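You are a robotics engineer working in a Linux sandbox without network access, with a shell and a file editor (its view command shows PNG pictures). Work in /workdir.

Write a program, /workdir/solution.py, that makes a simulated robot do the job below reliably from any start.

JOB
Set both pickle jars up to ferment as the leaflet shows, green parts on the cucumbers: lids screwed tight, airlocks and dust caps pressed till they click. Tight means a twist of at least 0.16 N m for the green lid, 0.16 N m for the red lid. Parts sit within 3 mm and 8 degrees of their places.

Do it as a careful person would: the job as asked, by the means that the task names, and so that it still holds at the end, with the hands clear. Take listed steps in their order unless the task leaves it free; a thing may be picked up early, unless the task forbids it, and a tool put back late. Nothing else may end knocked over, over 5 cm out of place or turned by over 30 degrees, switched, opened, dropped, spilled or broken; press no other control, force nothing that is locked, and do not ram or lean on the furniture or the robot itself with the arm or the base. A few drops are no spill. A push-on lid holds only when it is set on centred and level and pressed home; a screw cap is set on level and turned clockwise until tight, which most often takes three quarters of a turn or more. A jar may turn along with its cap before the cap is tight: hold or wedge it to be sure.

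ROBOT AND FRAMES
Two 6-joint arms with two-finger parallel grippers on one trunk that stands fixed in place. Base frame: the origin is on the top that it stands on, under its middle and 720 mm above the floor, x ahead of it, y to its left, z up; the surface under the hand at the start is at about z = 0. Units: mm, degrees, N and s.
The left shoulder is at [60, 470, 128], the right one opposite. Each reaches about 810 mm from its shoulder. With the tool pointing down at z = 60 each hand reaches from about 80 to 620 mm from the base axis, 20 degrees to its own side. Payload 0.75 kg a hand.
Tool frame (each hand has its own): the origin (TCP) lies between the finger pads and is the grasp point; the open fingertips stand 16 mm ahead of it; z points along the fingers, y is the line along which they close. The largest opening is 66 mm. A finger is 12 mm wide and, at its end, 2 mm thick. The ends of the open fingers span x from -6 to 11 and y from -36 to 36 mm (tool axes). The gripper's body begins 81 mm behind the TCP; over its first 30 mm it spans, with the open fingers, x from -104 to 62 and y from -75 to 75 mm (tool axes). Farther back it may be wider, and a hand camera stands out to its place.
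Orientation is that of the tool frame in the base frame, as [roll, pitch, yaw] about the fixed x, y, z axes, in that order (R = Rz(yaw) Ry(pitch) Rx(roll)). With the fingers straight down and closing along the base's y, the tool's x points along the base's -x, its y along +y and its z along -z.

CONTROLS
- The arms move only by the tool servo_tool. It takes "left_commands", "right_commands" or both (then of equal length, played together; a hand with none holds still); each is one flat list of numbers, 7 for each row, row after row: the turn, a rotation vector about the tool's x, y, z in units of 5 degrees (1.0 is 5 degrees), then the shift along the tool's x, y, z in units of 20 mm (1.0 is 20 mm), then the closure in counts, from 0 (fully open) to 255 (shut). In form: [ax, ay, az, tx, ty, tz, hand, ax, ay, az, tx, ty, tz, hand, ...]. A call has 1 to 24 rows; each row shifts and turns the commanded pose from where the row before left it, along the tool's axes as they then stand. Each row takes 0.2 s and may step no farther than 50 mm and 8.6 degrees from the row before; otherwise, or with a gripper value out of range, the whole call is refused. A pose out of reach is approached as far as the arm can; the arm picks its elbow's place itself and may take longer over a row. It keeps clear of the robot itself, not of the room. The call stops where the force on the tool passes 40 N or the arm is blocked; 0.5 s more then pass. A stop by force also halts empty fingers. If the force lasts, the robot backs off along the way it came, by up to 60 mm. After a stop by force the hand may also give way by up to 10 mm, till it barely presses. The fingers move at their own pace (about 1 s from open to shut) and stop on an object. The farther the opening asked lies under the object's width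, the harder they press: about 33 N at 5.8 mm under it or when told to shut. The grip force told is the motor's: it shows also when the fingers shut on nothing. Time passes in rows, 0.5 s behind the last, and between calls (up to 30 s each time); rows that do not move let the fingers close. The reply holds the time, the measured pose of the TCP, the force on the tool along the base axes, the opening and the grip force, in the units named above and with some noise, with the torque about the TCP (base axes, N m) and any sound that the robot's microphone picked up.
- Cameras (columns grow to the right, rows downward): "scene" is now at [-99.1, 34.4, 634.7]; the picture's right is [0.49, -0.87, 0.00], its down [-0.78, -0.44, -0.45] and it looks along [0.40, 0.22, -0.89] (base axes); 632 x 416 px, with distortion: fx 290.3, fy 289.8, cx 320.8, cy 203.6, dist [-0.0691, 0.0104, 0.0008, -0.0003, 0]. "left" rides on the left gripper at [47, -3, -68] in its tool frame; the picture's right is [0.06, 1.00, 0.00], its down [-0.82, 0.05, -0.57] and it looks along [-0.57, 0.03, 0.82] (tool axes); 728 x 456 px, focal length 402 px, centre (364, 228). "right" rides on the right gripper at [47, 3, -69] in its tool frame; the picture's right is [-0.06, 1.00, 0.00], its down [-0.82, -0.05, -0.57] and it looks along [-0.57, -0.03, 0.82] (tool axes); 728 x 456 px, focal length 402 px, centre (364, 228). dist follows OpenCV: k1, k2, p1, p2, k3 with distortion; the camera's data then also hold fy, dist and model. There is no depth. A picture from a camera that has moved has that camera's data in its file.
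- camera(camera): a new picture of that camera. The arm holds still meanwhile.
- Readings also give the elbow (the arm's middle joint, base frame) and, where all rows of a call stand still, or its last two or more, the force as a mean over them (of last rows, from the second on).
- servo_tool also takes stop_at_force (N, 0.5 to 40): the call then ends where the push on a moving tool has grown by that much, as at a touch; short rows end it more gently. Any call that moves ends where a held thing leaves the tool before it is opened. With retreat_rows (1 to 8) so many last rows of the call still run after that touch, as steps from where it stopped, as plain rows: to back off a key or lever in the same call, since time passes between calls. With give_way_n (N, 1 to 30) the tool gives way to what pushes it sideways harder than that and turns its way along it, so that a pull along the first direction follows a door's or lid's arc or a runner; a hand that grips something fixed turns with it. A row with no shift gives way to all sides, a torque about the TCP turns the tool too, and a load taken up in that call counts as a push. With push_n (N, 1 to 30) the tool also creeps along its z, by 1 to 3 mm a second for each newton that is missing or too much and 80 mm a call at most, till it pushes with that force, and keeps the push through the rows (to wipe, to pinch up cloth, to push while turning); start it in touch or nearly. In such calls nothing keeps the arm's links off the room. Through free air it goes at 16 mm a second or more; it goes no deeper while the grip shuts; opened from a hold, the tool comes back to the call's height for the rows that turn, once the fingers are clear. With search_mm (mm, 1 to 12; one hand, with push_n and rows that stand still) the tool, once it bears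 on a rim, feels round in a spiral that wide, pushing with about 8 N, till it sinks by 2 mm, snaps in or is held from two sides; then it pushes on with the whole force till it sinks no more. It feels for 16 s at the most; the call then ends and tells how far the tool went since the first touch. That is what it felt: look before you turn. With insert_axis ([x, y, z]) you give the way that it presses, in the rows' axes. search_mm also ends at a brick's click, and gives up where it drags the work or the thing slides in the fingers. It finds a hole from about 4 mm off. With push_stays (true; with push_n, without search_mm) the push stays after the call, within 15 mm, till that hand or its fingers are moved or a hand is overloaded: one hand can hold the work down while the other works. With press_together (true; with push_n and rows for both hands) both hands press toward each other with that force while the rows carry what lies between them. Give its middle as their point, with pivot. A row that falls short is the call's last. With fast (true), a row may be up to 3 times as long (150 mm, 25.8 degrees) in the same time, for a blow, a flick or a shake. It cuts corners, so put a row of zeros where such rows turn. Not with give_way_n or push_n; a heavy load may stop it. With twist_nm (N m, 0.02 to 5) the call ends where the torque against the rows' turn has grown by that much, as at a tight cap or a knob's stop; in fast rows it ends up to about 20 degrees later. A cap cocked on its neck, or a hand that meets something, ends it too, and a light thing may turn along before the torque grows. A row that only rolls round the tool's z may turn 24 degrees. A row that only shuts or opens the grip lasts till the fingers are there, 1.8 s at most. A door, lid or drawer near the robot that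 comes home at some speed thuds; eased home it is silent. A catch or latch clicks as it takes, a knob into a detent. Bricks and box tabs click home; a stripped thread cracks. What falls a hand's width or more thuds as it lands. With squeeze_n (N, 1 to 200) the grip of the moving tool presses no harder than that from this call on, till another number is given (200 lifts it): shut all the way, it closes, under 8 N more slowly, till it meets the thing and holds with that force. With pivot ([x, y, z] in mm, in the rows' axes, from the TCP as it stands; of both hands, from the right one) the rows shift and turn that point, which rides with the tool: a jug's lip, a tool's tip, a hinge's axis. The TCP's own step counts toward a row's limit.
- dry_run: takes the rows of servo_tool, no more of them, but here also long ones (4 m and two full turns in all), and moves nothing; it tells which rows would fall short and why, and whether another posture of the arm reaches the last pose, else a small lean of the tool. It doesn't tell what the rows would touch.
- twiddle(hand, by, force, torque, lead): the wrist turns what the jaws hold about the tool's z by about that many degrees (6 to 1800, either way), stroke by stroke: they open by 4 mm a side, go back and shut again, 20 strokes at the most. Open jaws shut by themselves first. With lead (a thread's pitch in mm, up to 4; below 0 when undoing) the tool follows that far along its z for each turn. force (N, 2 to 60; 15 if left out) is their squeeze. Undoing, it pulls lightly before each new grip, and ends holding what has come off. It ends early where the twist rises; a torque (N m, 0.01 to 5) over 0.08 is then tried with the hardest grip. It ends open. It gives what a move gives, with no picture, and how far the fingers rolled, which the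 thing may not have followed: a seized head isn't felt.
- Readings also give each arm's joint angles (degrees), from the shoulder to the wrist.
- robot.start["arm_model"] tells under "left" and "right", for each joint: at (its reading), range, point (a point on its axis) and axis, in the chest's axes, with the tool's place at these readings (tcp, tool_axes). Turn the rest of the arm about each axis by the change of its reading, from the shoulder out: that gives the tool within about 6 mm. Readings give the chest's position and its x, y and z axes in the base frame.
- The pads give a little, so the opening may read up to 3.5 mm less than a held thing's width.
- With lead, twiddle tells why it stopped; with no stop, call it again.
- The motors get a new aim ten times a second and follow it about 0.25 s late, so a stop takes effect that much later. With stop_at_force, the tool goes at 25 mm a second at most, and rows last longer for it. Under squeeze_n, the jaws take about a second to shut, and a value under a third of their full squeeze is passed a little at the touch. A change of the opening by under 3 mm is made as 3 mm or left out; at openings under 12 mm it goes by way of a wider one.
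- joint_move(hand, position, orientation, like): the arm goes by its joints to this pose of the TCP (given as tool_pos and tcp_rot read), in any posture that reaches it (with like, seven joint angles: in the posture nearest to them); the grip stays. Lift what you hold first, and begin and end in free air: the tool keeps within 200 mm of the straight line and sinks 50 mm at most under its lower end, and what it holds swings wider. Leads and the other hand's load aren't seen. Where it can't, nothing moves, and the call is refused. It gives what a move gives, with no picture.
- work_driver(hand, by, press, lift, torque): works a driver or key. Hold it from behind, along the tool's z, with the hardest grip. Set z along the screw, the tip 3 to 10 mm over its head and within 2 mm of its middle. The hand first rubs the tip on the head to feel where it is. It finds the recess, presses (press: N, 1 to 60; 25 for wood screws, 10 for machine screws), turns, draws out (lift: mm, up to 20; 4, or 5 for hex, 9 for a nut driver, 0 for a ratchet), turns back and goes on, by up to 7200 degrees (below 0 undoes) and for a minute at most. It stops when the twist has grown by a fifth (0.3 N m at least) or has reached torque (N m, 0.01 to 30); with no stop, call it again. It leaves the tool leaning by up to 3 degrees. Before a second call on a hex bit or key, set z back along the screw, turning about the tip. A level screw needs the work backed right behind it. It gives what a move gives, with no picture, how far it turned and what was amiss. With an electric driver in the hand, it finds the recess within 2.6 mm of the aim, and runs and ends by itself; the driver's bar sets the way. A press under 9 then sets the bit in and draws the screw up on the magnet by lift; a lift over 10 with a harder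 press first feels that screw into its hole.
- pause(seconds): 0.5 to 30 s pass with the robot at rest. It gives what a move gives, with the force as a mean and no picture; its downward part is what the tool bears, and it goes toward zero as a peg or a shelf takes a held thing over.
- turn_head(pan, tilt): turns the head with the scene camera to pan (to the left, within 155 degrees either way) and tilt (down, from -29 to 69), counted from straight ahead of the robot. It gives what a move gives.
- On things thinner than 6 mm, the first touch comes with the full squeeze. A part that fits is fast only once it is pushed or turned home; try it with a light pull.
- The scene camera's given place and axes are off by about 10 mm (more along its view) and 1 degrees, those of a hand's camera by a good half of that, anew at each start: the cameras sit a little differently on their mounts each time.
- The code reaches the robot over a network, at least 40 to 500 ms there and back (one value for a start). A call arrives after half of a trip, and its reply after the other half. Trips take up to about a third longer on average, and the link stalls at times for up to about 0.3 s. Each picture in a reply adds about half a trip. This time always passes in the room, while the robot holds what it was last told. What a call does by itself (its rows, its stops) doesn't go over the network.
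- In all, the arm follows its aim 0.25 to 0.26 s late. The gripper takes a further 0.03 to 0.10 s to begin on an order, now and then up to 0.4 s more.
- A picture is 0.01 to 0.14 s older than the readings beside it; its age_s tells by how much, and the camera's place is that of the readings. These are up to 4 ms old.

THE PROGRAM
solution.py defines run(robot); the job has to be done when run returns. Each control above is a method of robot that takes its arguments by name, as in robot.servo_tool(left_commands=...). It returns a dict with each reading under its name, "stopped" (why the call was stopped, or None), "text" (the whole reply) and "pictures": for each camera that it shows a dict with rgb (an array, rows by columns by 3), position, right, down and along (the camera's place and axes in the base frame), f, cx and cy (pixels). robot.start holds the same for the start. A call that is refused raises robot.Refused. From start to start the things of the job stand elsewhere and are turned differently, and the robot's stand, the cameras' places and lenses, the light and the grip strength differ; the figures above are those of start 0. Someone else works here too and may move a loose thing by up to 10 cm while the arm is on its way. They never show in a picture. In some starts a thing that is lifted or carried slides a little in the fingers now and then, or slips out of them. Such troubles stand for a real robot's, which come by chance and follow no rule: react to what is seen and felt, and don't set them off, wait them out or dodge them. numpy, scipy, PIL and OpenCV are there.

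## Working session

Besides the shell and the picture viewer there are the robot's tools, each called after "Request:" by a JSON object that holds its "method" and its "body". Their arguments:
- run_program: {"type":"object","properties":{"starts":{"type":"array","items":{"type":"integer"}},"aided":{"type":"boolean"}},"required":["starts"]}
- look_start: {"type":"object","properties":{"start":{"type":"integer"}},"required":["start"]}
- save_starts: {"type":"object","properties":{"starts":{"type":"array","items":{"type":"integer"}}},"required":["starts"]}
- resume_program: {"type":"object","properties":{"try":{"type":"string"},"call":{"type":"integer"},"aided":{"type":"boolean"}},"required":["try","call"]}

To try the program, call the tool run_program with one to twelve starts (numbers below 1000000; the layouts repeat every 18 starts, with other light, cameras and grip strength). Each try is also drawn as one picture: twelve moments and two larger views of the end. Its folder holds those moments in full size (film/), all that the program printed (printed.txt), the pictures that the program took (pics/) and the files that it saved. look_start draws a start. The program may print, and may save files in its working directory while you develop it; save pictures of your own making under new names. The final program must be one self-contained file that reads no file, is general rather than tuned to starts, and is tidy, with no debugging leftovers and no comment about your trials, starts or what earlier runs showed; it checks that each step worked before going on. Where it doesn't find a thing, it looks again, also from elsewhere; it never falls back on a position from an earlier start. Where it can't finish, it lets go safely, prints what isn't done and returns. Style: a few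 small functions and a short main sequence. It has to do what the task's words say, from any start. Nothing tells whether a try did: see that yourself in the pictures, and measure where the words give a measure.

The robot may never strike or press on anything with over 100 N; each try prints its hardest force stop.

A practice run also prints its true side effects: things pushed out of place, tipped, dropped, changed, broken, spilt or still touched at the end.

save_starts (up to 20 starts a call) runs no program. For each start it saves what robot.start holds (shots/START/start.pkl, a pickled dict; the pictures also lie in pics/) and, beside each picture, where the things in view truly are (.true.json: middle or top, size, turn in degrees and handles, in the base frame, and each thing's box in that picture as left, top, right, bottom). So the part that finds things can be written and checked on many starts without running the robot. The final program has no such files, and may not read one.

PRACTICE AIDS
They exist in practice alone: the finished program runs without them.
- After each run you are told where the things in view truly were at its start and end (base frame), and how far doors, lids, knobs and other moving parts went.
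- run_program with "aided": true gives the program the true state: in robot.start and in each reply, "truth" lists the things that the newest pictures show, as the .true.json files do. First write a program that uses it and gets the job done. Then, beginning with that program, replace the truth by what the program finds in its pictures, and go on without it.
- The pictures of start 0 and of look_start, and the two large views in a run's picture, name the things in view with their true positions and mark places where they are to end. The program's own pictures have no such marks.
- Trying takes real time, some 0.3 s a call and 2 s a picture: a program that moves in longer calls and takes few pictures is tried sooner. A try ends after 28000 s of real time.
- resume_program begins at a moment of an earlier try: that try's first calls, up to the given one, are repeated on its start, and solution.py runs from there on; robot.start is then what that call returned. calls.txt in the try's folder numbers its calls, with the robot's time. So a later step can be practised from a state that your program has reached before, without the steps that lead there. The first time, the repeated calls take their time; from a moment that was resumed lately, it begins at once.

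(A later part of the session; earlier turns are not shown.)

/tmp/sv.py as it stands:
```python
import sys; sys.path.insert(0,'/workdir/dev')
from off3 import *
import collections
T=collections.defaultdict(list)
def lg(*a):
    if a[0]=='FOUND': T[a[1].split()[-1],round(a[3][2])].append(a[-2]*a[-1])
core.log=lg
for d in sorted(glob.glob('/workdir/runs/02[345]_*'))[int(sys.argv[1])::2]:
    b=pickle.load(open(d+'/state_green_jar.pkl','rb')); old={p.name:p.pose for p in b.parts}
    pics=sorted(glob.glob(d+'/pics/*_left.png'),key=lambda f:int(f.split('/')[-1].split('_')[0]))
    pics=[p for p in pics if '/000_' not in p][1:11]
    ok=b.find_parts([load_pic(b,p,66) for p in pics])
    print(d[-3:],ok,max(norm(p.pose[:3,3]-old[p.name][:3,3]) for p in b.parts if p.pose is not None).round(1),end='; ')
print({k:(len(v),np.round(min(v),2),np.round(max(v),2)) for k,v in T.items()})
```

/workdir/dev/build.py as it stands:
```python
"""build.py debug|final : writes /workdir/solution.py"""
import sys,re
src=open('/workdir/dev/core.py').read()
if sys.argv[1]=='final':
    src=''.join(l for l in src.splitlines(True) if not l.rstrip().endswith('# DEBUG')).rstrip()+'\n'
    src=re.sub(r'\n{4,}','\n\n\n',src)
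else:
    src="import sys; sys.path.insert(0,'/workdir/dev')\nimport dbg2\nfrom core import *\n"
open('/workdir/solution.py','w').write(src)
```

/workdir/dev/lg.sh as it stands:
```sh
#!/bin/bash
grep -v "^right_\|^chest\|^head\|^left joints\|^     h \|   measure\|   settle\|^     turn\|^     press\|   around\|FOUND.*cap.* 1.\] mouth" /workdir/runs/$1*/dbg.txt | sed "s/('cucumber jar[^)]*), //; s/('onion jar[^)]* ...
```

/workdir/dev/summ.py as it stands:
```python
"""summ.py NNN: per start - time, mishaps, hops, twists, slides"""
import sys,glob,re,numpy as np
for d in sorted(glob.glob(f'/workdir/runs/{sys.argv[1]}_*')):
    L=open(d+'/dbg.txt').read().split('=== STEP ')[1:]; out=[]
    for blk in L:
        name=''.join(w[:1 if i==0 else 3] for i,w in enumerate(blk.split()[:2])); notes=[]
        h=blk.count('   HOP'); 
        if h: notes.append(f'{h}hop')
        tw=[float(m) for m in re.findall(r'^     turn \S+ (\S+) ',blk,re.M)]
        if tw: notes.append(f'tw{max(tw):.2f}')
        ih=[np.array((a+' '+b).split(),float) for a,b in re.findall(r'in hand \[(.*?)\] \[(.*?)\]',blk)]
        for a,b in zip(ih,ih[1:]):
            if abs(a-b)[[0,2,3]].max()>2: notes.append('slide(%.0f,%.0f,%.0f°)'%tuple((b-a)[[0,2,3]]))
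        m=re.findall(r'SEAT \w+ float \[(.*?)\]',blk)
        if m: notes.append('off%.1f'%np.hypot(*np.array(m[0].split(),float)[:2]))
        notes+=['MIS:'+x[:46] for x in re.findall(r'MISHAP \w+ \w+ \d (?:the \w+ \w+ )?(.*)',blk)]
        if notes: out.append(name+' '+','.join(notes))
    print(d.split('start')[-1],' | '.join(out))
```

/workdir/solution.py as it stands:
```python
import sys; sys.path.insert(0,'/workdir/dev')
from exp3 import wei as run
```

Request:
{"method": "resume_program", "body": {"try": "025_start134", "call": 31, "aided": true}}

```text
start 134: the program crashed; ended at 103 s after 47 calls; force stops 0; side effects: none; picture: runs/042_start134/film.png
truly, at the start (base frame, mm): cucumber jar middle [320.0, 365.0, 65.0], turned -90.0 degrees; pickle weight middle [225.0, 255.0, 24.0], turned -90.0 degrees; airlock float middle [220.0, 503.0, 29.0], turned -90.0 degrees; onion jar middle [320.0, 5.0, 65.0], turned -90.0 degrees; pickle weight middle [225.0, 115.0, 24.0], turned -90.0 degrees; airlock float middle [220.0, -133.0, 29.0], turned -90.0 degrees; green lid middle [226.0, 345.0, 24.0], turned -90.0 degrees; green airlock middle [295.0, 460.0, 51.0], turned -90.0 degrees; green dust cap middle [220.0, 433.0, 18.0], turned -90.0 degrees; red lid middle [226.0, 25.0, 24.0], turned -90.0 degrees; red airlock middle [295.0, -90.0, 51.0], turned -90.0 degrees; red dust cap middle [220.0, -63.0, 18.0], turned -90.0 degrees; teal gym shorts middle [409.0, -324.0, 34.0], its own corners (two of the hem, then the upper outer ends) [[363.0, -314.0, 1.0], [372.0, -443.0, 1.0], [476.0, -442.0, 5.0], [502.0, -294.0, 2.0]], the middle of its top edge [429.0, -400.0, 1.0], 18% lying open; jar stand middle [330.0, 185.0, 27.0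], turned -90.0 degrees; pickling leaflet middle [576.0, 518.0, 133.0], turned -92.0 degrees; pickling board middle [300.0, 185.0, 11.0], turned -90.0 degrees
truly, at the end (base frame, mm): cucumber jar middle [330.0, 240.0, 75.0], turned -90.0 degrees; pickle weight middle [225.0, 255.0, 24.0], turned -90.0 degrees; airlock float middle [220.0, 503.0, 29.0], turned -90.0 degrees; onion jar middle [320.0, 5.0, 65.0], turned -90.0 degrees; pickle weight middle [225.0, 115.0, 24.0], turned -90.0 degrees; airlock float middle [220.0, -133.0, 29.0], turned -90.0 degrees; green lid middle [226.0, 345.0, 24.0], turned -90.0 degrees; green airlock middle [295.0, 460.0, 51.0], turned -90.0 degrees; green dust cap middle [220.0, 433.0, 18.0], turned -90.0 degrees; red lid middle [226.0, 25.0, 24.0], turned -90.0 degrees; red airlock middle [295.0, -90.0, 51.0], turned -90.0 degrees; red dust cap middle [220.0, -63.0, 18.0], turned -90.0 degrees; jar stand middle [330.0, 185.0, 27.0], turned -90.0 degrees; pickling board middle [300.0, 185.0, 11.0], turned -90.0 degrees; teal gym shorts middle [409.0, -324.0, 34.0], its own corners (two of the hem, then the upper outer ends) [[363.0, -314.0, 1.0], [372.0, -443.0, 1.0], [476.0, -442.0, 5.0], [502.0, -294.0, 2.0]], the middle of its top edge [429.0, -400.0, 1.0], 18% lying open; pickling leaflet middle [576.0, 518.0, 133.0], turned -92.0 degrees
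True
Traceback (most recent call last):
  File "/workdir/dev/exp3.py", line 70, in wei
    print(fit_part(b,w))
          ~~~~~~~~^^^^^
  File "/workdir/dev/core.py", line 1180, in fit_part
    put_on(bench, part, swing)
    ~~~~~~^^^^^^^^^^^^^^^^^^^^
  File "/workdir/dev/core.py", line 1158, in put_on
    bring(bench, part, swing)
    ~~~~~^^^^^^^^^^^^^^^^^^^^
  File "/workdir/dev/core.py", line 1127, in bring
    pick(bench, part, swing)
    ~~~~^^^^^^^^^^^^^^^^^^^^
  File "/workdir/dev/core.py", line 926, in pick
    grip = inv(part.pose) @ bench.choose(options, 70, [part] + [base_of(bench, part)] * in_jar)
                                                               ~~~~~~~~~~~~~~~~~~~~~~~^~~~~~~~
TypeError: can't multiply sequence by non-int of type 'numpy.bool'
```

```bash
cd /workdir && sed -i 's/70, \[part\] + \[base_of(bench, part)\] \* in_jar)/70, [part, base_of(bench, part)] if in_jar else [part])/' dev/core.py && grep -n "\] \* " dev/core.py | cut -c1-140
```

```text
73:    points = a + np.linspace(0.05, 0.95, count)[:, None] * along
153:    nearest = np.clip(-(points[:, :2] * ray[:, :2]).sum(1) / ((ray[:, :2] ** 2).sum(1) + 1e-9), first, last)
154:    return (first < last) & (norm(points[:, :2] + nearest[:, None] * ray[:, :2], axis=1) < radius + margin)
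210:        edges = edges[(edges[:, 6] == 0) | (edges[:, 6] * (facing - 0.05 * abs(own_eye[2])) > 0)]
260:        return at, along[:, ::-1] * (1, -1) / (norm(along, axis=1, keepdims=True) + 1e-9)
266:        spots = at[:, None] + steps[:, None] * normal[:, None]
267:        along = 1.5 * normal[:, None, ::-1] * (1, -1)
276:        return at + shift[:, None] * normal, normal, weight
286:                         for d in (along[..., ::-1] * (1, -1), along))
364:                total = total + free[..., None] * np.dstack([
525:        rows = self.rows(aims, pace) + [[0] * 6 + [self.closure]] * rest
662:            spread = [1, 1, 3, 3, 3] + [1] * 3 + [0.5] * 3 + [20, 20, 3] * 2 + [0.5] + ([0.4] * 3 + [0.07] * 3) * len(pictures)
677:        x, _ = fit(sights, lambda x: [inv(best @ nudge(x)) @ view for view in views], [10] * 3 + [3] * 3, (8, 6, 4, 3))
686:        x, match = fit([(picture, edges)], lambda x: [nudge(x) @ view], [4] * 3 + [1] * 3, (12, 8, 5, 3, 2))
798:                                          + span(20, 2)[:, None, None] * (0, 1, 0))).reshape(21, 2, -1, 2).swapaxes(0, 1)
1003:                    arm.move(frame(gap(arm.pose @ frame(tip), goal @ frame(tip))[:3] * (1, 1, 0)) @ goal, 2, rest=2)
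```

Request:
{"method": "resume_program", "body": {"try": "025_start134", "call": 31, "aided": true}}

```text
start 134: the program ran to its end; ended at 254 s after 198 calls; force stops 0; side effects: none; picture: runs/043_start134/film.png
truly, at the start (base frame, mm): cucumber jar middle [320.0, 365.0, 65.0], turned -90.0 degrees; pickle weight middle [225.0, 255.0, 24.0], turned -90.0 degrees; airlock float middle [220.0, 503.0, 29.0], turned -90.0 degrees; onion jar middle [320.0, 5.0, 65.0], turned -90.0 degrees; pickle weight middle [225.0, 115.0, 24.0], turned -90.0 degrees; airlock float middle [220.0, -133.0, 29.0], turned -90.0 degrees; green lid middle [226.0, 345.0, 24.0], turned -90.0 degrees; green airlock middle [295.0, 460.0, 51.0], turned -90.0 degrees; green dust cap middle [220.0, 433.0, 18.0], turned -90.0 degrees; red lid middle [226.0, 25.0, 24.0], turned -90.0 degrees; red airlock middle [295.0, -90.0, 51.0], turned -90.0 degrees; red dust cap middle [220.0, -63.0, 18.0], turned -90.0 degrees; teal gym shorts middle [409.0, -324.0, 34.0], its own corners (two of the hem, then the upper outer ends) [[363.0, -314.0, 1.0], [372.0, -443.0, 1.0], [476.0, -442.0, 5.0], [502.0, -294.0, 2.0]], the middle of its top edge [429.0, -400.0, 1.0], 18% lying open; jar stand middle [330.0, 185.0, 27.0], turned -90.0 degrees; pickling leaflet middle [576.0, 518.0, 133.0], turned -92.0 degrees; pickling board middle [300.0, 185.0, 11.0], turned -90.0 degrees
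truly, at the end (base frame, mm): cucumber jar middle [330.0, 241.0, 75.0], turned -90.0 degrees; pickle weight middle [330.0, 241.0, 114.0], turned -21.0 degrees; airlock float middle [220.0, 503.0, 29.0], turned -90.0 degrees; onion jar middle [320.0, 5.0, 65.0], turned -90.0 degrees; pickle weight middle [225.0, 115.0, 24.0], turned -90.0 degrees; airlock float middle [220.0, -133.0, 29.0], turned -90.0 degrees; green lid middle [226.0, 345.0, 24.0], turned -90.0 degrees; green airlock middle [295.0, 460.0, 51.0], turned -90.0 degrees; green dust cap middle [220.0, 433.0, 18.0], turned -90.0 degrees; red lid middle [226.0, 25.0, 24.0], turned -90.0 degrees; red airlock middle [295.0, -90.0, 51.0], turned -90.0 degrees; red dust cap middle [220.0, -63.0, 18.0], turned -90.0 degrees; jar stand middle [330.0, 185.0, 27.0], turned -90.0 degrees; pickling board middle [300.0, 185.0, 11.0], turned -90.0 degrees; teal gym shorts middle [409.0, -324.0, 34.0], its own corners (two of the hem, then the upper outer ends) [[363.0, -314.0, 1.0], [372.0, -443.0, 1.0], [476.0, -442.0, 5.0], [502.0, -294.0, 2.0]], the middle of its top edge [429.0, -400.0, 1.0], 18% lying open; pickling leaflet middle [576.0, 518.0, 133.0], turned -92.0 degrees
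True
True
```

```bash
cd /workdir && dev/lg.sh 043 150 | tail -26; python dev/build.py debug; cat solution.py; python /tmp/sv.py 0 | tail -5
```

```text
   in hand [ 2.94  0.   26.03] [  0.2   0.1 -57.3] 12.3
   in hand [ 2.93  0.03 26.16] [  0.1  -0.1 -57.3] 12.3
   AT green jar [333.48 241.07  21.69] 0.82
   AT green weight [335.09 243.18 102.32] 0.77
  SEAT green weight [ 1.6  2.1  0.1  0.   0.  -0.1]
    TRUTH [('jar', [330.0, 241.0, 75.0], -90.0, 0), ('weight', [331.0, 243.0, 114.0], -41.0, 0)]
   AT green jar [333.5  241.01  21.91] 0.82
PICK green weight heading -46.0 tilt 0.0 own 0.0 room 4.0
   AT green weight [334.95 243.12 102.14] 0.75
  gripped 12.4 30.6 [-0.8 -0.3  0.4 -0.4 -0.  -0.1]
   in hand [ 2.14  0.08 28.03] [ -0.4  -0.2 -57.3] 12.4
   in hand [ 2.17  0.08 27.99] [ -0.5  -0.3 -57.3] 12.4
   AT green jar [333.54 240.99  22.43] 0.86
   AT green weight [331.4  242.14 102.55] 0.78
  SEAT green weight [-2.1  1.1 -0.4  0.   0.  -0. ]
    TRUTH [('jar', [330.0, 241.0, 75.0], -90.0, 0), ('weight', [328.0, 242.0, 114.0], -30.0, 0)]
   AT green jar [333.47 240.85  21.76] 0.84
PICK green weight heading -46.0 tilt 0.0 own 0.0 room 5.0
   AT green weight [331.04 241.46 102.43] 0.73
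  gripped 12.3 30.6 [-0.2 -0.5 -0.3 -0.1 -0.  -0.1]
   in hand [ 2.84  0.03 27.63] [ -0.3  -0.1 -57.3] 12.3
   in hand [ 2.84  0.02 27.7 ] [ -0.4   0.  -57.3] 12.3
   AT green jar [333.7  241.26  22.56] 0.85
   AT green weight [334.37 240.98 102.59] 0.79
  SEAT green weight [ 0.7 -0.3 -0.5  0.   0.  -0.2]
    TRUTH [('jar', [330.0, 241.0, 75.0], -90.0, 0), ('weight', [330.0, 241.0, 114.0], -21.0, 0)]
import sys; sys.path.insert(0,'/workdir/dev')
import dbg2
from core import *
100 True 0.8; 102 True 0.5; 104 True 1.9; 110 True 0.6; 112 True 1.0; 114 True 0.5; 116 True 0.5; 118 True 0.4; 120 True 0.7; 105 True 0.4; 130 True 0.7; 132 True 0.4; 134 True 1.6; 136 True 0.9; 138 True 1.1; {('jar', 1): (30, np.float64(0.34), np.float64(0.45)), ('cap', 1): (30, np.float64(0.69), np.float64(0.79)), ('lid', 1): (30, np.float64(0.65), np.float64(0.8)), ('weight', 1): (30, np.float64(0.34), np.float64(0.67)), ('airlock', 1): (40, np.float64(0.28), np.float64(0.62)), ('airlock', 0): (40, np.float64(0.03), np.float64(0.15)), ('airlock', -1): (10, np.float64(0.03), np.float64(0.08)), ('float', 1): (30, np.float64(0.51), np.float64(0.74))}
```

Request:
{"method": "run_program", "body": {"starts": [200,201,202,203,204,205,206,207,208,209,210,211], "aided": false}}

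```text
start 200: the program ran to its end; ended at 1739 s after 1430 calls; force stops 0; side effects: none; picture: runs/044_start200/film.png
truly, at the start (base frame, mm): cucumber jar middle [320.0, 365.0, 65.0], turned -90.0 degrees; pickle weight middle [225.0, 255.0, 24.0], turned -90.0 degrees; airlock float middle [220.0, 503.0, 29.0], turned -90.0 degrees; onion jar middle [320.0, 5.0, 65.0], turned -90.0 degrees; pickle weight middle [225.0, 115.0, 24.0], turned -90.0 degrees; airlock float middle [220.0, -133.0, 29.0], turned -90.0 degrees; green lid middle [226.0, 345.0, 24.0], turned -90.0 degrees; green airlock middle [295.0, 460.0, 51.0], turned -90.0 degrees; green dust cap middle [220.0, 433.0, 18.0], turned -90.0 degrees; red lid middle [226.0, 25.0, 24.0], turned -90.0 degrees; red airlock middle [295.0, -90.0, 51.0], turned -90.0 degrees; red dust cap middle [220.0, -63.0, 18.0], turned -90.0 degrees; teal gym shorts middle [409.0, -324.0, 34.0], its own corners (two of the hem, then the upper outer ends) [[363.0, -314.0, 1.0], [372.0, -443.0, 1.0], [476.0, -442.0, 5.0], [502.0, -294.0, 2.0]], the middle of its top edge [429.0, -400.0, 1.0], 18% lying open; pickling leaflet middle [555.0, 435.0, 133.0], turned -90.0 degrees; jar stand middle [330.0, 185.0, 27.0], turned -90.0 degrees; pickling board middle [300.0, 185.0, 11.0], turned -90.0 degrees
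truly, at the end (base frame, mm): cucumber jar middle [330.0, 239.0, 75.0], turned -92.0 degrees; airlock float middle [328.0, 239.0, 182.0], turned -153.0 degrees; onion jar middle [329.0, 129.0, 75.0], turned -93.0 degrees; airlock float middle [330.0, 128.0, 182.0], turned -69.0 degrees; green lid middle [330.0, 239.0, 126.0], turned 120.0 degrees; green airlock middle [330.0, 239.0, 166.0], turned -129.0 degrees; green dust cap middle [330.0, 239.0, 203.0], turned 123.0 degrees; red lid middle [329.0, 129.0, 126.0], turned 145.0 degrees; red airlock middle [329.0, 129.0, 166.0], turned -70.0 degrees; red dust cap middle [329.0, 129.0, 203.0], turned -70.0 degrees; teal gym shorts middle [409.0, -324.0, 34.0], its own corners (two of the hem, then the upper outer ends) [[363.0, -314.0, 1.0], [372.0, -443.0, 1.0], [476.0, -442.0, 5.0], [502.0, -294.0, 2.0]], the middle of its top edge [429.0, -400.0, 1.0], 18% lying open; jar stand middle [330.0, 184.0, 27.0], turned -91.0 degrees; pickling board middle [300.0, 185.0, 11.0], turned -90.0 degrees; pickling leaflet middle [555.0, 435.0, 133.0], turned -90.0 degrees
green cap, try 1: the green cap does not go in
Both jars are set up.

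start 201: the program ran to its end; ended at 1399 s after 940 calls; force stops 0; side effects: none; picture: runs/044_start201/film.png
truly, at the start (base frame, mm): cucumber jar middle [320.0, 365.0, 65.0], turned -90.0 degrees; pickle weight middle [225.0, 255.0, 24.0], turned -90.0 degrees; airlock float middle [220.0, 503.0, 29.0], turned -90.0 degrees; onion jar middle [320.0, 5.0, 65.0], turned -90.0 degrees; pickle weight middle [225.0, 115.0, 24.0], turned -90.0 degrees; airlock float middle [220.0, -133.0, 29.0], turned -90.0 degrees; green lid middle [226.0, 345.0, 24.0], turned -90.0 degrees; green airlock middle [295.0, 460.0, 51.0], turned -90.0 degrees; green dust cap middle [220.0, 433.0, 18.0], turned -90.0 degrees; red lid middle [226.0, 25.0, 24.0], turned -90.0 degrees; red airlock middle [295.0, -90.0, 51.0], turned -90.0 degrees; red dust cap middle [220.0, -63.0, 18.0], turned -90.0 degrees; teal gym shorts middle [409.0, -324.0, 34.0], its own corners (two of the hem, then the upper outer ends) [[363.0, -314.0, 1.0], [372.0, -443.0, 1.0], [476.0, -442.0, 5.0], [502.0, -294.0, 2.0]], the middle of its top edge [429.0, -400.0, 1.0], 18% lying open; pickling leaflet middle [571.0, 505.0, 133.0], turned -85.0 degrees; jar stand middle [330.0, 185.0, 27.0], turned -90.0 degrees; pickling board middle [300.0, 185.0, 11.0], turned -90.0 degrees
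truly, at the end (base frame, mm): cucumber jar middle [332.0, 242.0, 75.0], turned -94.0 degrees; airlock float middle [331.0, 243.0, 182.0], turned -138.0 degrees; onion jar middle [330.0, 132.0, 75.0], turned -93.0 degrees; airlock float middle [329.0, 135.0, 182.0], turned -70.0 degrees; green lid middle [332.0, 242.0, 126.0], turned 116.0 degrees; green airlock middle [332.0, 242.0, 166.0], turned -129.0 degrees; green dust cap middle [332.0, 242.0, 203.0], turned -104.0 degrees; red lid middle [330.0, 132.0, 126.0], turned -163.0 degrees; red airlock middle [330.0, 132.0, 166.0], turned -79.0 degrees; red dust cap middle [330.0, 132.0, 203.0], turned -71.0 degrees; teal gym shorts middle [409.0, -324.0, 34.0], its own corners (two of the hem, then the upper outer ends) [[363.0, -314.0, 1.0], [372.0, -443.0, 1.0], [476.0, -442.0, 5.0], [502.0, -294.0, 2.0]], the middle of its top edge [429.0, -400.0, 1.0], 18% lying open; jar stand middle [331.0, 187.0, 27.0], turned -91.0 degrees; pickling board middle [300.0, 185.0, 11.0], turned -90.0 degrees
Both jars are set up.

start 202: the program ran to its end; ended at 1158 s after 956 calls; force stops 0; side effects: none; picture: runs/044_start202/film.png
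truly, at the start (base frame, mm): cucumber jar middle [320.0, 365.0, 65.0], turned -90.0 degrees; pickle weight middle [225.0, 255.0, 24.0], turned -90.0 degrees; airlock float middle [220.0, 503.0, 29.0], turned -90.0 degrees; onion jar middle [320.0, 5.0, 65.0], turned -90.0 degrees; pickle weight middle [225.0, 115.0, 24.0], turned -90.0 degrees; airlock float middle [220.0, -133.0, 29.0], turned -90.0 degrees; green lid middle [226.0, 345.0, 24.0], turned -90.0 degrees; green airlock middle [295.0, 460.0, 51.0], turned -90.0 degrees; green dust cap middle [220.0, 433.0, 18.0], turned -90.0 degrees; red lid middle [226.0, 25.0, 24.0], turned -90.0 degrees; red airlock middle [295.0, -90.0, 51.0], turned -90.0 degrees; red dust cap middle [220.0, -63.0, 18.0], turned -90.0 degrees; teal gym shorts middle [409.0, -324.0, 34.0], its own corners (two of the hem, then the upper outer ends) [[363.0, -314.0, 1.0], [372.0, -443.0, 1.0], [476.0, -442.0, 5.0], [502.0, -294.0, 2.0]], the middle of its top edge [429.0, -400.0, 1.0], 18% lying open; jar stand middle [330.0, 185.0, 27.0], turned -90.0 degrees; pickling board middle [300.0, 185.0, 11.0], turned -90.0 degrees; pickling leaflet middle [550.0, 494.0, 133.0], turned -85.0 degrees
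truly, at the end (base frame, mm): cucumber jar middle [332.0, 240.0, 75.0], turned -94.0 degrees; airlock float middle [331.0, 240.0, 182.0], turned -150.0 degrees; onion jar middle [330.0, 131.0, 75.0], turned -93.0 degrees; airlock float middle [330.0, 132.0, 182.0], turned -69.0 degrees; green lid middle [332.0, 240.0, 126.0], turned 121.0 degrees; green airlock middle [332.0, 240.0, 166.0], turned -132.0 degrees; green dust cap middle [332.0, 240.0, 203.0], turned -122.0 degrees; red lid middle [330.0, 131.0, 126.0], turned -160.0 degrees; red airlock middle [330.0, 131.0, 166.0], turned -71.0 degrees; red dust cap middle [330.0, 131.0, 203.0], turned -68.0 degrees; teal gym shorts middle [409.0, -324.0, 34.0], its own corners (two of the hem, then the upper outer ends) [[363.0, -314.0, 1.0], [372.0, -443.0, 1.0], [476.0, -442.0, 5.0], [502.0, -294.0, 2.0]], the middle of its top edge [429.0, -400.0, 1.0], 18% lying open; jar stand middle [331.0, 185.0, 27.0], turned -91.0 degrees; pickling board middle [300.0, 185.0, 11.0], turned -90.0 degrees
red cap, try 1: the red cap lies askew in the fingers
Both jars are set up.

start 203: the program ran to its end; ended at 1191 s after 902 calls; force stops 0; side effects: none; picture: runs/044_start203/film.png
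truly, at the start (base frame, mm): cucumber jar middle [320.0, 365.0, 65.0], turned -90.0 degrees; pickle weight middle [225.0, 255.0, 24.0], turned -90.0 degrees; airlock float middle [220.0, 503.0, 29.0], turned -90.0 degrees; onion jar middle [320.0, 5.0, 65.0], turned -90.0 degrees; pickle weight middle [225.0, 115.0, 24.0], turned -90.0 degrees; airlock float middle [220.0, -133.0, 29.0], turned -90.0 degrees; green lid middle [226.0, 345.0, 24.0], turned -90.0 degrees; green airlock middle [295.0, 460.0, 51.0], turned -90.0 degrees; green dust cap middle [220.0, 433.0, 18.0], turned -90.0 degrees; red lid middle [226.0, 25.0, 24.0], turned -90.0 degrees; red airlock middle [295.0, -90.0, 51.0], turned -90.0 degrees; red dust cap middle [220.0, -63.0, 18.0], turned -90.0 degrees; teal gym shorts middle [409.0, -324.0, 34.0], its own corners (two of the hem, then the upper outer ends) [[363.0, -314.0, 1.0], [372.0, -443.0, 1.0], [476.0, -442.0, 5.0], [502.0, -294.0, 2.0]], the middle of its top edge [429.0, -400.0, 1.0], 18% lying open; jar stand middle [330.0, 185.0, 27.0], turned -90.0 degrees; pickling board middle [300.0, 185.0, 11.0], turned -90.0 degrees; pickling leaflet middle [602.0, 459.0, 133.0], turned -87.0 degrees
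truly, at the end (base frame, mm): cucumber jar middle [330.0, 242.0, 75.0], turned -93.0 degrees; airlock float middle [331.0, 242.0, 182.0], turned -150.0 degrees; onion jar middle [329.0, 132.0, 75.0], turned -93.0 degrees; airlock float middle [329.0, 131.0, 182.0], turned -68.0 degrees; green lid middle [330.0, 242.0, 126.0], turned 118.0 degrees; green airlock middle [330.0, 242.0, 166.0], turned -130.0 degrees; green dust cap middle [330.0, 242.0, 203.0], turned -119.0 degrees; red lid middle [329.0, 132.0, 126.0], turned -160.0 degrees; red airlock middle [329.0, 132.0, 166.0], turned -80.0 degrees; red dust cap middle [329.0, 132.0, 203.0], turned -68.0 degrees; teal gym shorts middle [409.0, -324.0, 34.0], its own corners (two of the hem, then the upper outer ends) [[363.0, -314.0, 1.0], [372.0, -443.0, 1.0], [476.0, -442.0, 5.0], [502.0, -294.0, 2.0]], the middle of its top edge [429.0, -400.0, 1.0], 18% lying open; jar stand middle [330.0, 187.0, 27.0], turned -90.0 degrees; pickling board middle [300.0, 185.0, 11.0], turned -90.0 degrees
Both jars are set up.

start 204: the program ran to its end; ended at 1113 s after 897 calls; force stops 0; side effects: none; picture: runs/044_start204/film.png
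truly, at the start (base frame, mm): cucumber jar middle [320.0, 365.0, 65.0], turned -90.0 degrees; pickle weight middle [225.0, 255.0, 24.0], turned -90.0 degrees; airlock float middle [220.0, 503.0, 29.0], turned -90.0 degrees; onion jar middle [320.0, 5.0, 65.0], turned -90.0 degrees; pickle weight middle [225.0, 115.0, 24.0], turned -90.0 degrees; airlock float middle [220.0, -133.0, 29.0], turned -90.0 degrees; green lid middle [226.0, 345.0, 24.0], turned -90.0 degrees; green airlock middle [295.0, 460.0, 51.0], turned -90.0 degrees; green dust cap middle [220.0, 433.0, 18.0], turned -90.0 degrees; red lid middle [226.0, 25.0, 24.0], turned -90.0 degrees; red airlock middle [295.0, -90.0, 51.0], turned -90.0 degrees; red dust cap middle [220.0, -63.0, 18.0], turned -90.0 degrees; teal gym shorts middle [409.0, -324.0, 34.0], its own corners (two of the hem, then the upper outer ends) [[363.0, -314.0, 1.0], [372.0, -443.0, 1.0], [476.0, -442.0, 5.0], [502.0, -294.0, 2.0]], the middle of its top edge [429.0, -400.0, 1.0], 18% lying open; jar stand middle [330.0, 185.0, 27.0], turned -90.0 degrees; pickling board middle [300.0, 185.0, 11.0], turned -90.0 degrees; pickling leaflet middle [579.0, 485.0, 133.0], turned -86.0 degrees
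truly, at the end (base frame, mm): cucumber jar middle [330.0, 243.0, 75.0], turned -94.0 degrees; airlock float middle [330.0, 242.0, 182.0], turned -148.0 degrees; onion jar middle [329.0, 133.0, 75.0], turned -93.0 degrees; airlock float middle [328.0, 134.0, 182.0], turned -68.0 degrees; green lid middle [330.0, 243.0, 126.0], turned 118.0 degrees; green airlock middle [330.0, 243.0, 166.0], turned -128.0 degrees; green dust cap middle [330.0, 243.0, 203.0], turned -120.0 degrees; red lid middle [329.0, 133.0, 126.0], turned -175.0 degrees; red airlock middle [329.0, 133.0, 166.0], turned -79.0 degrees; red dust cap middle [329.0, 133.0, 203.0], turned -68.0 degrees; teal gym shorts middle [409.0, -324.0, 34.0], its own corners (two of the hem, then the upper outer ends) [[363.0, -314.0, 1.0], [372.0, -443.0, 1.0], [476.0, -442.0, 5.0], [502.0, -294.0, 2.0]], the middle of its top edge [429.0, -400.0, 1.0], 18% lying open; jar stand middle [330.0, 188.0, 27.0], turned -91.0 degrees; pickling board middle [300.0, 185.0, 11.0], turned -90.0 degrees
Both jars are set up.

start 205: the program ran to its end; ended at 1237 s after 968 calls; force stops 0; side effects: none; picture: runs/044_start205/film.png
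truly, at the start (base frame, mm): cucumber jar middle [320.0, 365.0, 65.0], turned -90.0 degrees; pickle weight middle [225.0, 255.0, 24.0], turned -90.0 degrees; airlock float middle [220.0, 503.0, 29.0], turned -90.0 degrees; onion jar middle [320.0, 5.0, 65.0], turned -90.0 degrees; pickle weight middle [225.0, 115.0, 24.0], turned -90.0 degrees; airlock float middle [220.0, -133.0, 29.0], turned -90.0 degrees; green lid middle [226.0, 345.0, 24.0], turned -90.0 degrees; green airlock middle [295.0, 460.0, 51.0], turned -90.0 degrees; green dust cap middle [220.0, 433.0, 18.0], turned -90.0 degrees; red lid middle [226.0, 25.0, 24.0], turned -90.0 degrees; red airlock middle [295.0, -90.0, 51.0], turned -90.0 degrees; red dust cap middle [220.0, -63.0, 18.0], turned -90.0 degrees; teal gym shorts middle [409.0, -324.0, 34.0], its own corners (two of the hem, then the upper outer ends) [[363.0, -314.0, 1.0], [372.0, -443.0, 1.0], [476.0, -442.0, 5.0], [502.0, -294.0, 2.0]], the middle of its top edge [429.0, -400.0, 1.0], 18% lying open; jar stand middle [330.0, 185.0, 27.0], turned -90.0 degrees; pickling leaflet middle [540.0, 509.0, 133.0], turned -92.0 degrees; pickling board middle [300.0, 185.0, 11.0], turned -90.0 degrees
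truly, at the end (base frame, mm): cucumber jar middle [330.0, 240.0, 75.0], turned -93.0 degrees; airlock float middle [328.0, 239.0, 182.0], turned -152.0 degrees; onion jar middle [329.0, 130.0, 75.0], turned -94.0 degrees; airlock float middle [329.0, 130.0, 182.0], turned -67.0 degrees; green lid middle [330.0, 240.0, 126.0], turned 119.0 degrees; green airlock middle [330.0, 240.0, 166.0], turned -122.0 degrees; green dust cap middle [330.0, 240.0, 203.0], turned -120.0 degrees; red lid middle [329.0, 130.0, 126.0], turned -161.0 degrees; red airlock middle [329.0, 130.0, 166.0], turned -69.0 degrees; red dust cap middle [329.0, 130.0, 203.0], turned -71.0 degrees; teal gym shorts middle [409.0, -324.0, 34.0], its own corners (two of the hem, then the upper outer ends) [[363.0, -314.0, 1.0], [372.0, -443.0, 1.0], [476.0, -442.0, 5.0], [502.0, -294.0, 2.0]], the middle of its top edge [429.0, -400.0, 1.0], 18% lying open; jar stand middle [329.0, 185.0, 27.0], turned -91.0 degrees; pickling board middle [300.0, 185.0, 11.0], turned -90.0 degrees
Both jars are set up.

start 206: the program ran to its end; ended at 1459 s after 941 calls; force stops 0; side effects: none; picture: runs/044_start206/film.png
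truly, at the start (base frame, mm): cucumber jar middle [320.0, 365.0, 65.0], turned -90.0 degrees; pickle weight middle [225.0, 255.0, 24.0], turned -90.0 degrees; airlock float middle [220.0, 503.0, 29.0], turned -90.0 degrees; onion jar middle [320.0, 5.0, 65.0], turned -90.0 degrees; pickle weight middle [225.0, 115.0, 24.0], turned -90.0 degrees; airlock float middle [220.0, -133.0, 29.0], turned -90.0 degrees; green lid middle [226.0, 345.0, 24.0], turned -90.0 degrees; green airlock middle [295.0, 460.0, 51.0], turned -90.0 degrees; green dust cap middle [220.0, 433.0, 18.0], turned -90.0 degrees; red lid middle [226.0, 25.0, 24.0], turned -90.0 degrees; red airlock middle [295.0, -90.0, 51.0], turned -90.0 degrees; red dust cap middle [220.0, -63.0, 18.0], turned -90.0 degrees; teal gym shorts middle [409.0, -324.0, 34.0], its own corners (two of the hem, then the upper outer ends) [[363.0, -314.0, 1.0], [372.0, -443.0, 1.0], [476.0, -442.0, 5.0], [502.0, -294.0, 2.0]], the middle of its top edge [429.0, -400.0, 1.0], 18% lying open; pickling leaflet middle [576.0, 518.0, 133.0], turned -92.0 degrees; jar stand middle [330.0, 185.0, 27.0], turned -90.0 degrees; pickling board middle [300.0, 185.0, 11.0], turned -90.0 degrees
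truly, at the end (base frame, mm): cucumber jar middle [333.0, 240.0, 75.0], turned -94.0 degrees; airlock float middle [332.0, 241.0, 182.0], turned -141.0 degrees; onion jar middle [331.0, 130.0, 75.0], turned -93.0 degrees; airlock float middle [329.0, 132.0, 182.0], turned -73.0 degrees; green lid middle [333.0, 240.0, 126.0], turned 112.0 degrees; green airlock middle [333.0, 240.0, 166.0], turned -131.0 degrees; green dust cap middle [333.0, 240.0, 203.0], turned -112.0 degrees; red lid middle [331.0, 130.0, 126.0], turned -163.0 degrees; red airlock middle [331.0, 130.0, 166.0], turned -81.0 degrees; red dust cap middle [331.0, 130.0, 203.0], turned -69.0 degrees; teal gym shorts middle [409.0, -324.0, 34.0], its own corners (two of the hem, then the upper outer ends) [[363.0, -314.0, 1.0], [372.0, -443.0, 1.0], [476.0, -442.0, 5.0], [502.0, -294.0, 2.0]], the middle of its top edge [429.0, -400.0, 1.0], 18% lying open; jar stand middle [332.0, 185.0, 27.0], turned -91.0 degrees; pickling board middle [300.0, 185.0, 11.0], turned -90.0 degrees
Both jars are set up.

start 207: the program ran to its end; ended at 1064 s after 901 calls; force stops 0; side effects: none; picture: runs/044_start207/film.png
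truly, at the start (base frame, mm): cucumber jar middle [320.0, 365.0, 65.0], turned -90.0 degrees; pickle weight middle [225.0, 255.0, 24.0], turned -90.0 degrees; airlock float middle [220.0, 503.0, 29.0], turned -90.0 degrees; onion jar middle [320.0, 5.0, 65.0], turned -90.0 degrees; pickle weight middle [225.0, 115.0, 24.0], turned -90.0 degrees; airlock float middle [220.0, -133.0, 29.0], turned -90.0 degrees; green lid middle [226.0, 345.0, 24.0], turned -90.0 degrees; green airlock middle [295.0, 460.0, 51.0], turned -90.0 degrees; green dust cap middle [220.0, 433.0, 18.0], turned -90.0 degrees; red lid middle [226.0, 25.0, 24.0], turned -90.0 degrees; red airlock middle [295.0, -90.0, 51.0], turned -90.0 degrees; red dust cap middle [220.0, -63.0, 18.0], turned -90.0 degrees; teal gym shorts middle [409.0, -324.0, 34.0], its own corners (two of the hem, then the upper outer ends) [[363.0, -314.0, 1.0], [372.0, -443.0, 1.0], [476.0, -442.0, 5.0], [502.0, -294.0, 2.0]], the middle of its top edge [429.0, -400.0, 1.0], 18% lying open; jar stand middle [330.0, 185.0, 27.0], turned -90.0 degrees; pickling board middle [300.0, 185.0, 11.0], turned -90.0 degrees; pickling leaflet middle [547.0, 462.0, 133.0], turned -96.0 degrees
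truly, at the end (base frame, mm): cucumber jar middle [332.0, 241.0, 75.0], turned -94.0 degrees; airlock float middle [331.0, 240.0, 182.0], turned -140.0 degrees; onion jar middle [330.0, 132.0, 75.0], turned -93.0 degrees; airlock float middle [330.0, 129.0, 182.0], turned -68.0 degrees; green lid middle [332.0, 241.0, 126.0], turned 127.0 degrees; green airlock middle [332.0, 241.0, 166.0], turned -129.0 degrees; green dust cap middle [332.0, 241.0, 203.0], turned -111.0 degrees; red lid middle [330.0, 132.0, 126.0], turned -162.0 degrees; red airlock middle [330.0, 132.0, 166.0], turned -80.0 degrees; red dust cap middle [330.0, 132.0, 203.0], turned -71.0 degrees; teal gym shorts middle [409.0, -324.0, 34.0], its own corners (two of the hem, then the upper outer ends) [[363.0, -314.0, 1.0], [372.0, -443.0, 1.0], [476.0, -442.0, 5.0], [502.0, -294.0, 2.0]], the middle of its top edge [429.0, -400.0, 1.0], 18% lying open; jar stand middle [331.0, 186.0, 27.0], turned -91.0 degrees; pickling board middle [300.0, 185.0, 11.0], turned -90.0 degrees; pickling leaflet middle [547.0, 462.0, 133.0], turned -96.0 degrees
Both jars are set up.

start 208: the program ran to its end; ended at 1178 s after 1020 calls; force stops 0; side effects: none; picture: runs/044_start208/film.png
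truly, at the start (base frame, mm): cucumber jar middle [320.0, 365.0, 65.0], turned -90.0 degrees; pickle weight middle [225.0, 255.0, 24.0], turned -90.0 degrees; airlock float middle [220.0, 503.0, 29.0], turned -90.0 degrees; onion jar middle [320.0, 5.0, 65.0], turned -90.0 degrees; pickle weight middle [225.0, 115.0, 24.0], turned -90.0 degrees; airlock float middle [220.0, -133.0, 29.0], turned -90.0 degrees; green lid middle [226.0, 345.0, 24.0], turned -90.0 degrees; green airlock middle [295.0, 460.0, 51.0], turned -90.0 degrees; green dust cap middle [220.0, 433.0, 18.0], turned -90.0 degrees; red lid middle [226.0, 25.0, 24.0], turned -90.0 degrees; red airlock middle [295.0, -90.0, 51.0], turned -90.0 degrees; red dust cap middle [220.0, -63.0, 18.0], turned -90.0 degrees; teal gym shorts middle [409.0, -324.0, 34.0], its own corners (two of the hem, then the upper outer ends) [[363.0, -314.0, 1.0], [372.0, -443.0, 1.0], [476.0, -442.0, 5.0], [502.0, -294.0, 2.0]], the middle of its top edge [429.0, -400.0, 1.0], 18% lying open; jar stand middle [330.0, 185.0, 27.0], turned -90.0 degrees; pickling board middle [300.0, 185.0, 11.0], turned -90.0 degrees; pickling leaflet middle [608.0, 414.0, 133.0], turned -89.0 degrees
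truly, at the end (base frame, mm): cucumber jar middle [330.0, 241.0, 75.0], turned -93.0 degrees; airlock float middle [328.0, 243.0, 182.0], turned -153.0 degrees; onion jar middle [328.0, 131.0, 75.0], turned -93.0 degrees; airlock float middle [329.0, 130.0, 182.0], turned -66.0 degrees; green lid middle [330.0, 241.0, 126.0], turned 121.0 degrees; green airlock middle [330.0, 241.0, 166.0], turned -129.0 degrees; green dust cap middle [330.0, 241.0, 203.0], turned -120.0 degrees; red lid middle [328.0, 131.0, 126.0], turned 161.0 degrees; red airlock middle [328.0, 131.0, 166.0], turned -77.0 degrees; red dust cap middle [328.0, 131.0, 203.0], turned -67.0 degrees; teal gym shorts middle [409.0, -324.0, 34.0], its own corners (two of the hem, then the upper outer ends) [[363.0, -314.0, 1.0], [372.0, -443.0, 1.0], [476.0, -442.0, 5.0], [502.0, -294.0, 2.0]], the middle of its top edge [429.0, -400.0, 1.0], 18% lying open; jar stand middle [329.0, 186.0, 27.0], turned -91.0 degrees; pickling board middle [300.0, 185.0, 11.0], turned -90.0 degrees
Both jars are set up.

start 209: the program ran to its end; ended at 1573 s after 1186 calls; force stops 0; side effects: none; picture: runs/044_start209/film.png
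truly, at the start (base frame, mm): cucumber jar middle [320.0, 365.0, 65.0], turned -90.0 degrees; pickle weight middle [225.0, 255.0, 24.0], turned -90.0 degrees; airlock float middle [220.0, 503.0, 29.0], turned -90.0 degrees; onion jar middle [320.0, 5.0, 65.0], turned -90.0 degrees; pickle weight middle [225.0, 115.0, 24.0], turned -90.0 degrees; airlock float middle [220.0, -133.0, 29.0], turned -90.0 degrees; green lid middle [226.0, 345.0, 24.0], turned -90.0 degrees; green airlock middle [295.0, 460.0, 51.0], turned -90.0 degrees; green dust cap middle [220.0, 433.0, 18.0], turned -90.0 degrees; red lid middle [226.0, 25.0, 24.0], turned -90.0 degrees; red airlock middle [295.0, -90.0, 51.0], turned -90.0 degrees; red dust cap middle [220.0, -63.0, 18.0], turned -90.0 degrees; teal gym shorts middle [409.0, -324.0, 34.0], its own corners (two of the hem, then the upper outer ends) [[363.0, -314.0, 1.0], [372.0, -443.0, 1.0], [476.0, -442.0, 5.0], [502.0, -294.0, 2.0]], the middle of its top edge [429.0, -400.0, 1.0], 18% lying open; jar stand middle [330.0, 185.0, 27.0], turned -90.0 degrees; pickling board middle [300.0, 185.0, 11.0], turned -90.0 degrees; pickling leaflet middle [594.0, 427.0, 133.0], turned -82.0 degrees
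truly, at the end (base frame, mm): cucumber jar middle [330.0, 238.0, 75.0], turned -93.0 degrees; airlock float middle [332.0, 237.0, 182.0], turned -149.0 degrees; onion jar middle [329.0, 128.0, 75.0], turned -93.0 degrees; airlock float middle [329.0, 129.0, 182.0], turned -68.0 degrees; green lid middle [330.0, 238.0, 126.0], turned 120.0 degrees; green airlock middle [330.0, 238.0, 166.0], turned -130.0 degrees; green dust cap middle [330.0, 238.0, 203.0], turned -114.0 degrees; red lid middle [329.0, 128.0, 126.0], turned -162.0 degrees; red airlock middle [329.0, 128.0, 166.0], turned -79.0 degrees; red dust cap middle [329.0, 128.0, 203.0], turned -69.0 degrees; teal gym shorts middle [409.0, -324.0, 34.0], its own corners (two of the hem, then the upper outer ends) [[363.0, -314.0, 1.0], [372.0, -443.0, 1.0], [476.0, -442.0, 5.0], [502.0, -294.0, 2.0]], the middle of its top edge [429.0, -400.0, 1.0], 18% lying open; jar stand middle [330.0, 183.0, 27.0], turned -91.0 degrees; pickling board middle [300.0, 185.0, 11.0], turned -90.0 degrees
green lid, try 1: the green lid does not go in
Both jars are set up.

start 210: the program ran to its end; ended at 1436 s after 1208 calls; force stops 0; side effects: none; picture: runs/044_start210/film.png
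truly, at the start (base frame, mm): cucumber jar middle [320.0, 365.0, 65.0], turned -90.0 degrees; pickle weight middle [225.0, 255.0, 24.0], turned -90.0 degrees; airlock float middle [220.0, 503.0, 29.0], turned -90.0 degrees; onion jar middle [320.0, 5.0, 65.0], turned -90.0 degrees; pickle weight middle [225.0, 115.0, 24.0], turned -90.0 degrees; airlock float middle [220.0, -133.0, 29.0], turned -90.0 degrees; green lid middle [226.0, 345.0, 24.0], turned -90.0 degrees; green airlock middle [295.0, 460.0, 51.0], turned -90.0 degrees; green dust cap middle [220.0, 433.0, 18.0], turned -90.0 degrees; red lid middle [226.0, 25.0, 24.0], turned -90.0 degrees; red airlock middle [295.0, -90.0, 51.0], turned -90.0 degrees; red dust cap middle [220.0, -63.0, 18.0], turned -90.0 degrees; teal gym shorts middle [409.0, -324.0, 34.0], its own corners (two of the hem, then the upper outer ends) [[363.0, -314.0, 1.0], [372.0, -443.0, 1.0], [476.0, -442.0, 5.0], [502.0, -294.0, 2.0]], the middle of its top edge [429.0, -400.0, 1.0], 18% lying open; pickling leaflet middle [578.0, 414.0, 133.0], turned -97.0 degrees; jar stand middle [330.0, 185.0, 27.0], turned -90.0 degrees; pickling board middle [300.0, 185.0, 11.0], turned -90.0 degrees
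truly, at the end (base frame, mm): cucumber jar middle [331.0, 242.0, 75.0], turned -93.0 degrees; airlock float middle [331.0, 242.0, 182.0], turned -136.0 degrees; onion jar middle [330.0, 132.0, 75.0], turned -93.0 degrees; airlock float middle [331.0, 132.0, 182.0], turned -67.0 degrees; green lid middle [331.0, 242.0, 126.0], turned 42.0 degrees; green airlock middle [331.0, 242.0, 166.0], turned -127.0 degrees; green dust cap middle [331.0, 242.0, 203.0], turned -120.0 degrees; red lid middle [330.0, 132.0, 126.0], turned -162.0 degrees; red airlock middle [330.0, 132.0, 166.0], turned -79.0 degrees; red dust cap middle [330.0, 132.0, 203.0], turned -69.0 degrees; teal gym shorts middle [409.0, -324.0, 34.0], its own corners (two of the hem, then the upper outer ends) [[363.0, -314.0, 1.0], [372.0, -443.0, 1.0], [476.0, -442.0, 5.0], [502.0, -294.0, 2.0]], the middle of its top edge [429.0, -400.0, 1.0], 18% lying open; jar stand middle [330.0, 187.0, 27.0], turned -91.0 degrees; pickling board middle [300.0, 185.0, 11.0], turned -90.0 degrees; pickling leaflet middle [578.0, 414.0, 133.0], turned -97.0 degrees
green lid, try 1: the green lid does not go in
Both jars are set up.

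start 211: the program ran to its end; ended at 1156 s after 959 calls; force stops 0; side effects: none; picture: runs/044_start211/film.png
truly, at the start (base frame, mm): cucumber jar middle [320.0, 365.0, 65.0], turned -90.0 degrees; pickle weight middle [225.0, 255.0, 24.0], turned -90.0 degrees; airlock float middle [220.0, 503.0, 29.0], turned -90.0 degrees; onion jar middle [320.0, 5.0, 65.0], turned -90.0 degrees; pickle weight middle [225.0, 115.0, 24.0], turned -90.0 degrees; airlock float middle [220.0, -133.0, 29.0], turned -90.0 degrees; green lid middle [226.0, 345.0, 24.0], turned -90.0 degrees; green airlock middle [295.0, 460.0, 51.0], turned -90.0 degrees; green dust cap middle [220.0, 433.0, 18.0], turned -90.0 degrees; red lid middle [226.0, 25.0, 24.0], turned -90.0 degrees; red airlock middle [295.0, -90.0, 51.0], turned -90.0 degrees; red dust cap middle [220.0, -63.0, 18.0], turned -90.0 degrees; teal gym shorts middle [409.0, -324.0, 34.0], its own corners (two of the hem, then the upper outer ends) [[363.0, -314.0, 1.0], [372.0, -443.0, 1.0], [476.0, -442.0, 5.0], [502.0, -294.0, 2.0]], the middle of its top edge [429.0, -400.0, 1.0], 18% lying open; pickling leaflet middle [561.0, 464.0, 133.0], turned -85.0 degrees; jar stand middle [330.0, 185.0, 27.0], turned -90.0 degrees; pickling board middle [300.0, 185.0, 11.0], turned -90.0 degrees
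truly, at the end (base frame, mm): cucumber jar middle [332.0, 240.0, 75.0], turned -93.0 degrees; airlock float middle [334.0, 241.0, 182.0], turned -140.0 degrees; onion jar middle [331.0, 131.0, 75.0], turned -93.0 degrees; airlock float middle [330.0, 131.0, 182.0], turned -67.0 degrees; green lid middle [332.0, 240.0, 126.0], turned 69.0 degrees; green airlock middle [332.0, 240.0, 166.0], turned -129.0 degrees; green dust cap middle [332.0, 240.0, 203.0], turned -109.0 degrees; red lid middle [331.0, 131.0, 126.0], turned -162.0 degrees; red airlock middle [331.0, 131.0, 166.0], turned -80.0 degrees; red dust cap middle [331.0, 131.0, 203.0], turned -68.0 degrees; teal gym shorts middle [409.0, -324.0, 34.0], its own corners (two of the hem, then the upper outer ends) [[363.0, -314.0, 1.0], [372.0, -443.0, 1.0], [476.0, -442.0, 5.0], [502.0, -294.0, 2.0]], the middle of its top edge [429.0, -400.0, 1.0], 18% lying open; jar stand middle [332.0, 185.0, 27.0], turned -91.0 degrees; pickling board middle [300.0, 185.0, 11.0], turned -90.0 degrees
Both jars are set up.
```

```bash
cd /workdir; cp dev/core.py dev/core_044.py; python dev/summ.py 044; grep -h "SEAT.*float" runs/044*/dbg.txt | cut -c1-45 | paste - -
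```

```text
200 glid 1hop,tw0.26,slide(0,0,-4°) | rlid 1hop,tw0.30,slide(1,0,-4°) | gflo off0.9 | rflo off1.6 | gcap 27hop,slide(1,0,-4°),slide(1,-1,-8°),slide(6,-2,-8°),slide(1,-0,-7°),slide(1,-0,-6°),slide(1,-2,-6°),slide(1,-1,-5°),slide(0,-1,-5°),slide(-1,-1,-2°),slide(-11,7,54°),slide(0,0,-3°),slide(1,-1,-7°),slide(1,-0,-8°),slide(0,-0,-5°),slide(0,0,-6°),slide(2,2,-6°),slide(1,-1,-4°),MIS:does not go in 1292.7 39.3
201 gwei slide(0,2,-0°) | glid 1hop,tw0.28,slide(0,0,-4°) | rlid 1hop,tw0.47 | gflo off0.9 | rflo off2.6
202 glid tw0.32 | rlid 1hop,tw0.31,slide(0,-0,-2°) | gflo off0.4 | rflo off1.2 | gcap slide(-0,0,2°) | rcap MIS:lies askew in the fingers 1002.8 39.6
203 glid 1hop,tw0.31,slide(0,0,-4°) | rlid 1hop,tw0.28 | gflo off0.5 | rflo off0.8 | gcap slide(0,-1,-2°)
204 glid 3hop,tw0.30 | rlid tw0.27 | gflo off1.4 | rflo off0.4
205 glid 1hop,tw0.28 | rlid 1hop,tw0.30 | rair 1hop | gflo off3.0 | rflo off1.2 | gcap slide(-0,4,3°)
206 glid 1hop,tw0.30 | rlid 2hop,tw0.34 | gflo off1.1 | rflo off2.5 | rcap 1hop
207 glid tw0.29 | rlid tw0.64 | gflo off1.7 | rflo off2.4
208 glid 1hop,tw0.29 | rlid 1hop,tw0.29 | gflo off1.6 | rflo off1.5 | gcap 6hop,slide(1,-1,-7°),slide(1,-1,-6°),slide(1,0,-6°),slide(1,-0,-5°),slide(1,-0,-5°)
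209 glid 16hop,tw0.42,slide(0,-0,-3°),slide(-1,0,7°),MIS:does not go in 564.5 57.2 | rlid tw0.28 | gflo off0.8 | rflo off0.5
210 glid 21hop,tw0.34,slide(-2,-1,3°),MIS:does not go in 513.9 57.1 | rlid tw0.44 | gflo off0.5 | rflo off0.4 | gcap slide(1,-1,-3°)
211 glid tw0.29 | rlid 1hop,tw0.38 | gflo off2.9 | rflo off0.5 | rcap 1hop,slide(1,1,-6°)
  SEAT green float [-0.7 -0.5 -0.7  0.  -0.  	  SEAT red float [ 0.4 -1.6 -1.   0.  -0.  -0
  SEAT green float [ 0.9  0.3 -0.4 -0.   0.  	  SEAT red float [ 0.5  2.6 -1.4  0.  -0.   0
  SEAT green float [-0.2 -0.3 -1.1  0.  -0.  	  SEAT red float [ 0.6  1.  -0.9  0.  -0.  -0
  SEAT green float [ 0.2  0.5 -0.3  0.   0.  	  SEAT red float [-0.1 -0.8 -0.7 -0.   0.   0
  SEAT green float [-1.1 -0.8 -0.6 -0.   0.  	  SEAT red float [-0.4 -0.  -0.9  0.  -0.  -0
  SEAT green float [-2.3 -2.   0.   0.   0.  	  SEAT red float [-0.5 -1.1 -0.2  0.  -0.   0
  SEAT green float [ 0.1  1.1 -0.2 -0.  -0.  	  SEAT red float [-2.3  0.9 -0.5  0.  -0.  -0
  SEAT green float [-1.1 -1.3 -0.4 -0.   0.  	  SEAT red float [-0.4 -2.4 -0.7 -0.   0.   0
  SEAT green float [-0.6  1.5 -1.2  0.  -0.  	  SEAT red float [ 0.6 -1.4 -1.1  0.  -0.   0
  SEAT green float [-0.4 -0.7 -0.4  0.  -0.  	  SEAT red float [ 0.2 -0.5 -0.5  0.  -0.  -0
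  SEAT green float [-0.4  0.3 -0.5 -0.   0.  	  SEAT red float [ 0.4 -0.2 -0.   0.   0.   0
  SEAT green float [ 2.4  1.6 -0.1  0.   0.  	  SEAT red float [-0.3  0.4 -0.6  0.  -0.   0
```

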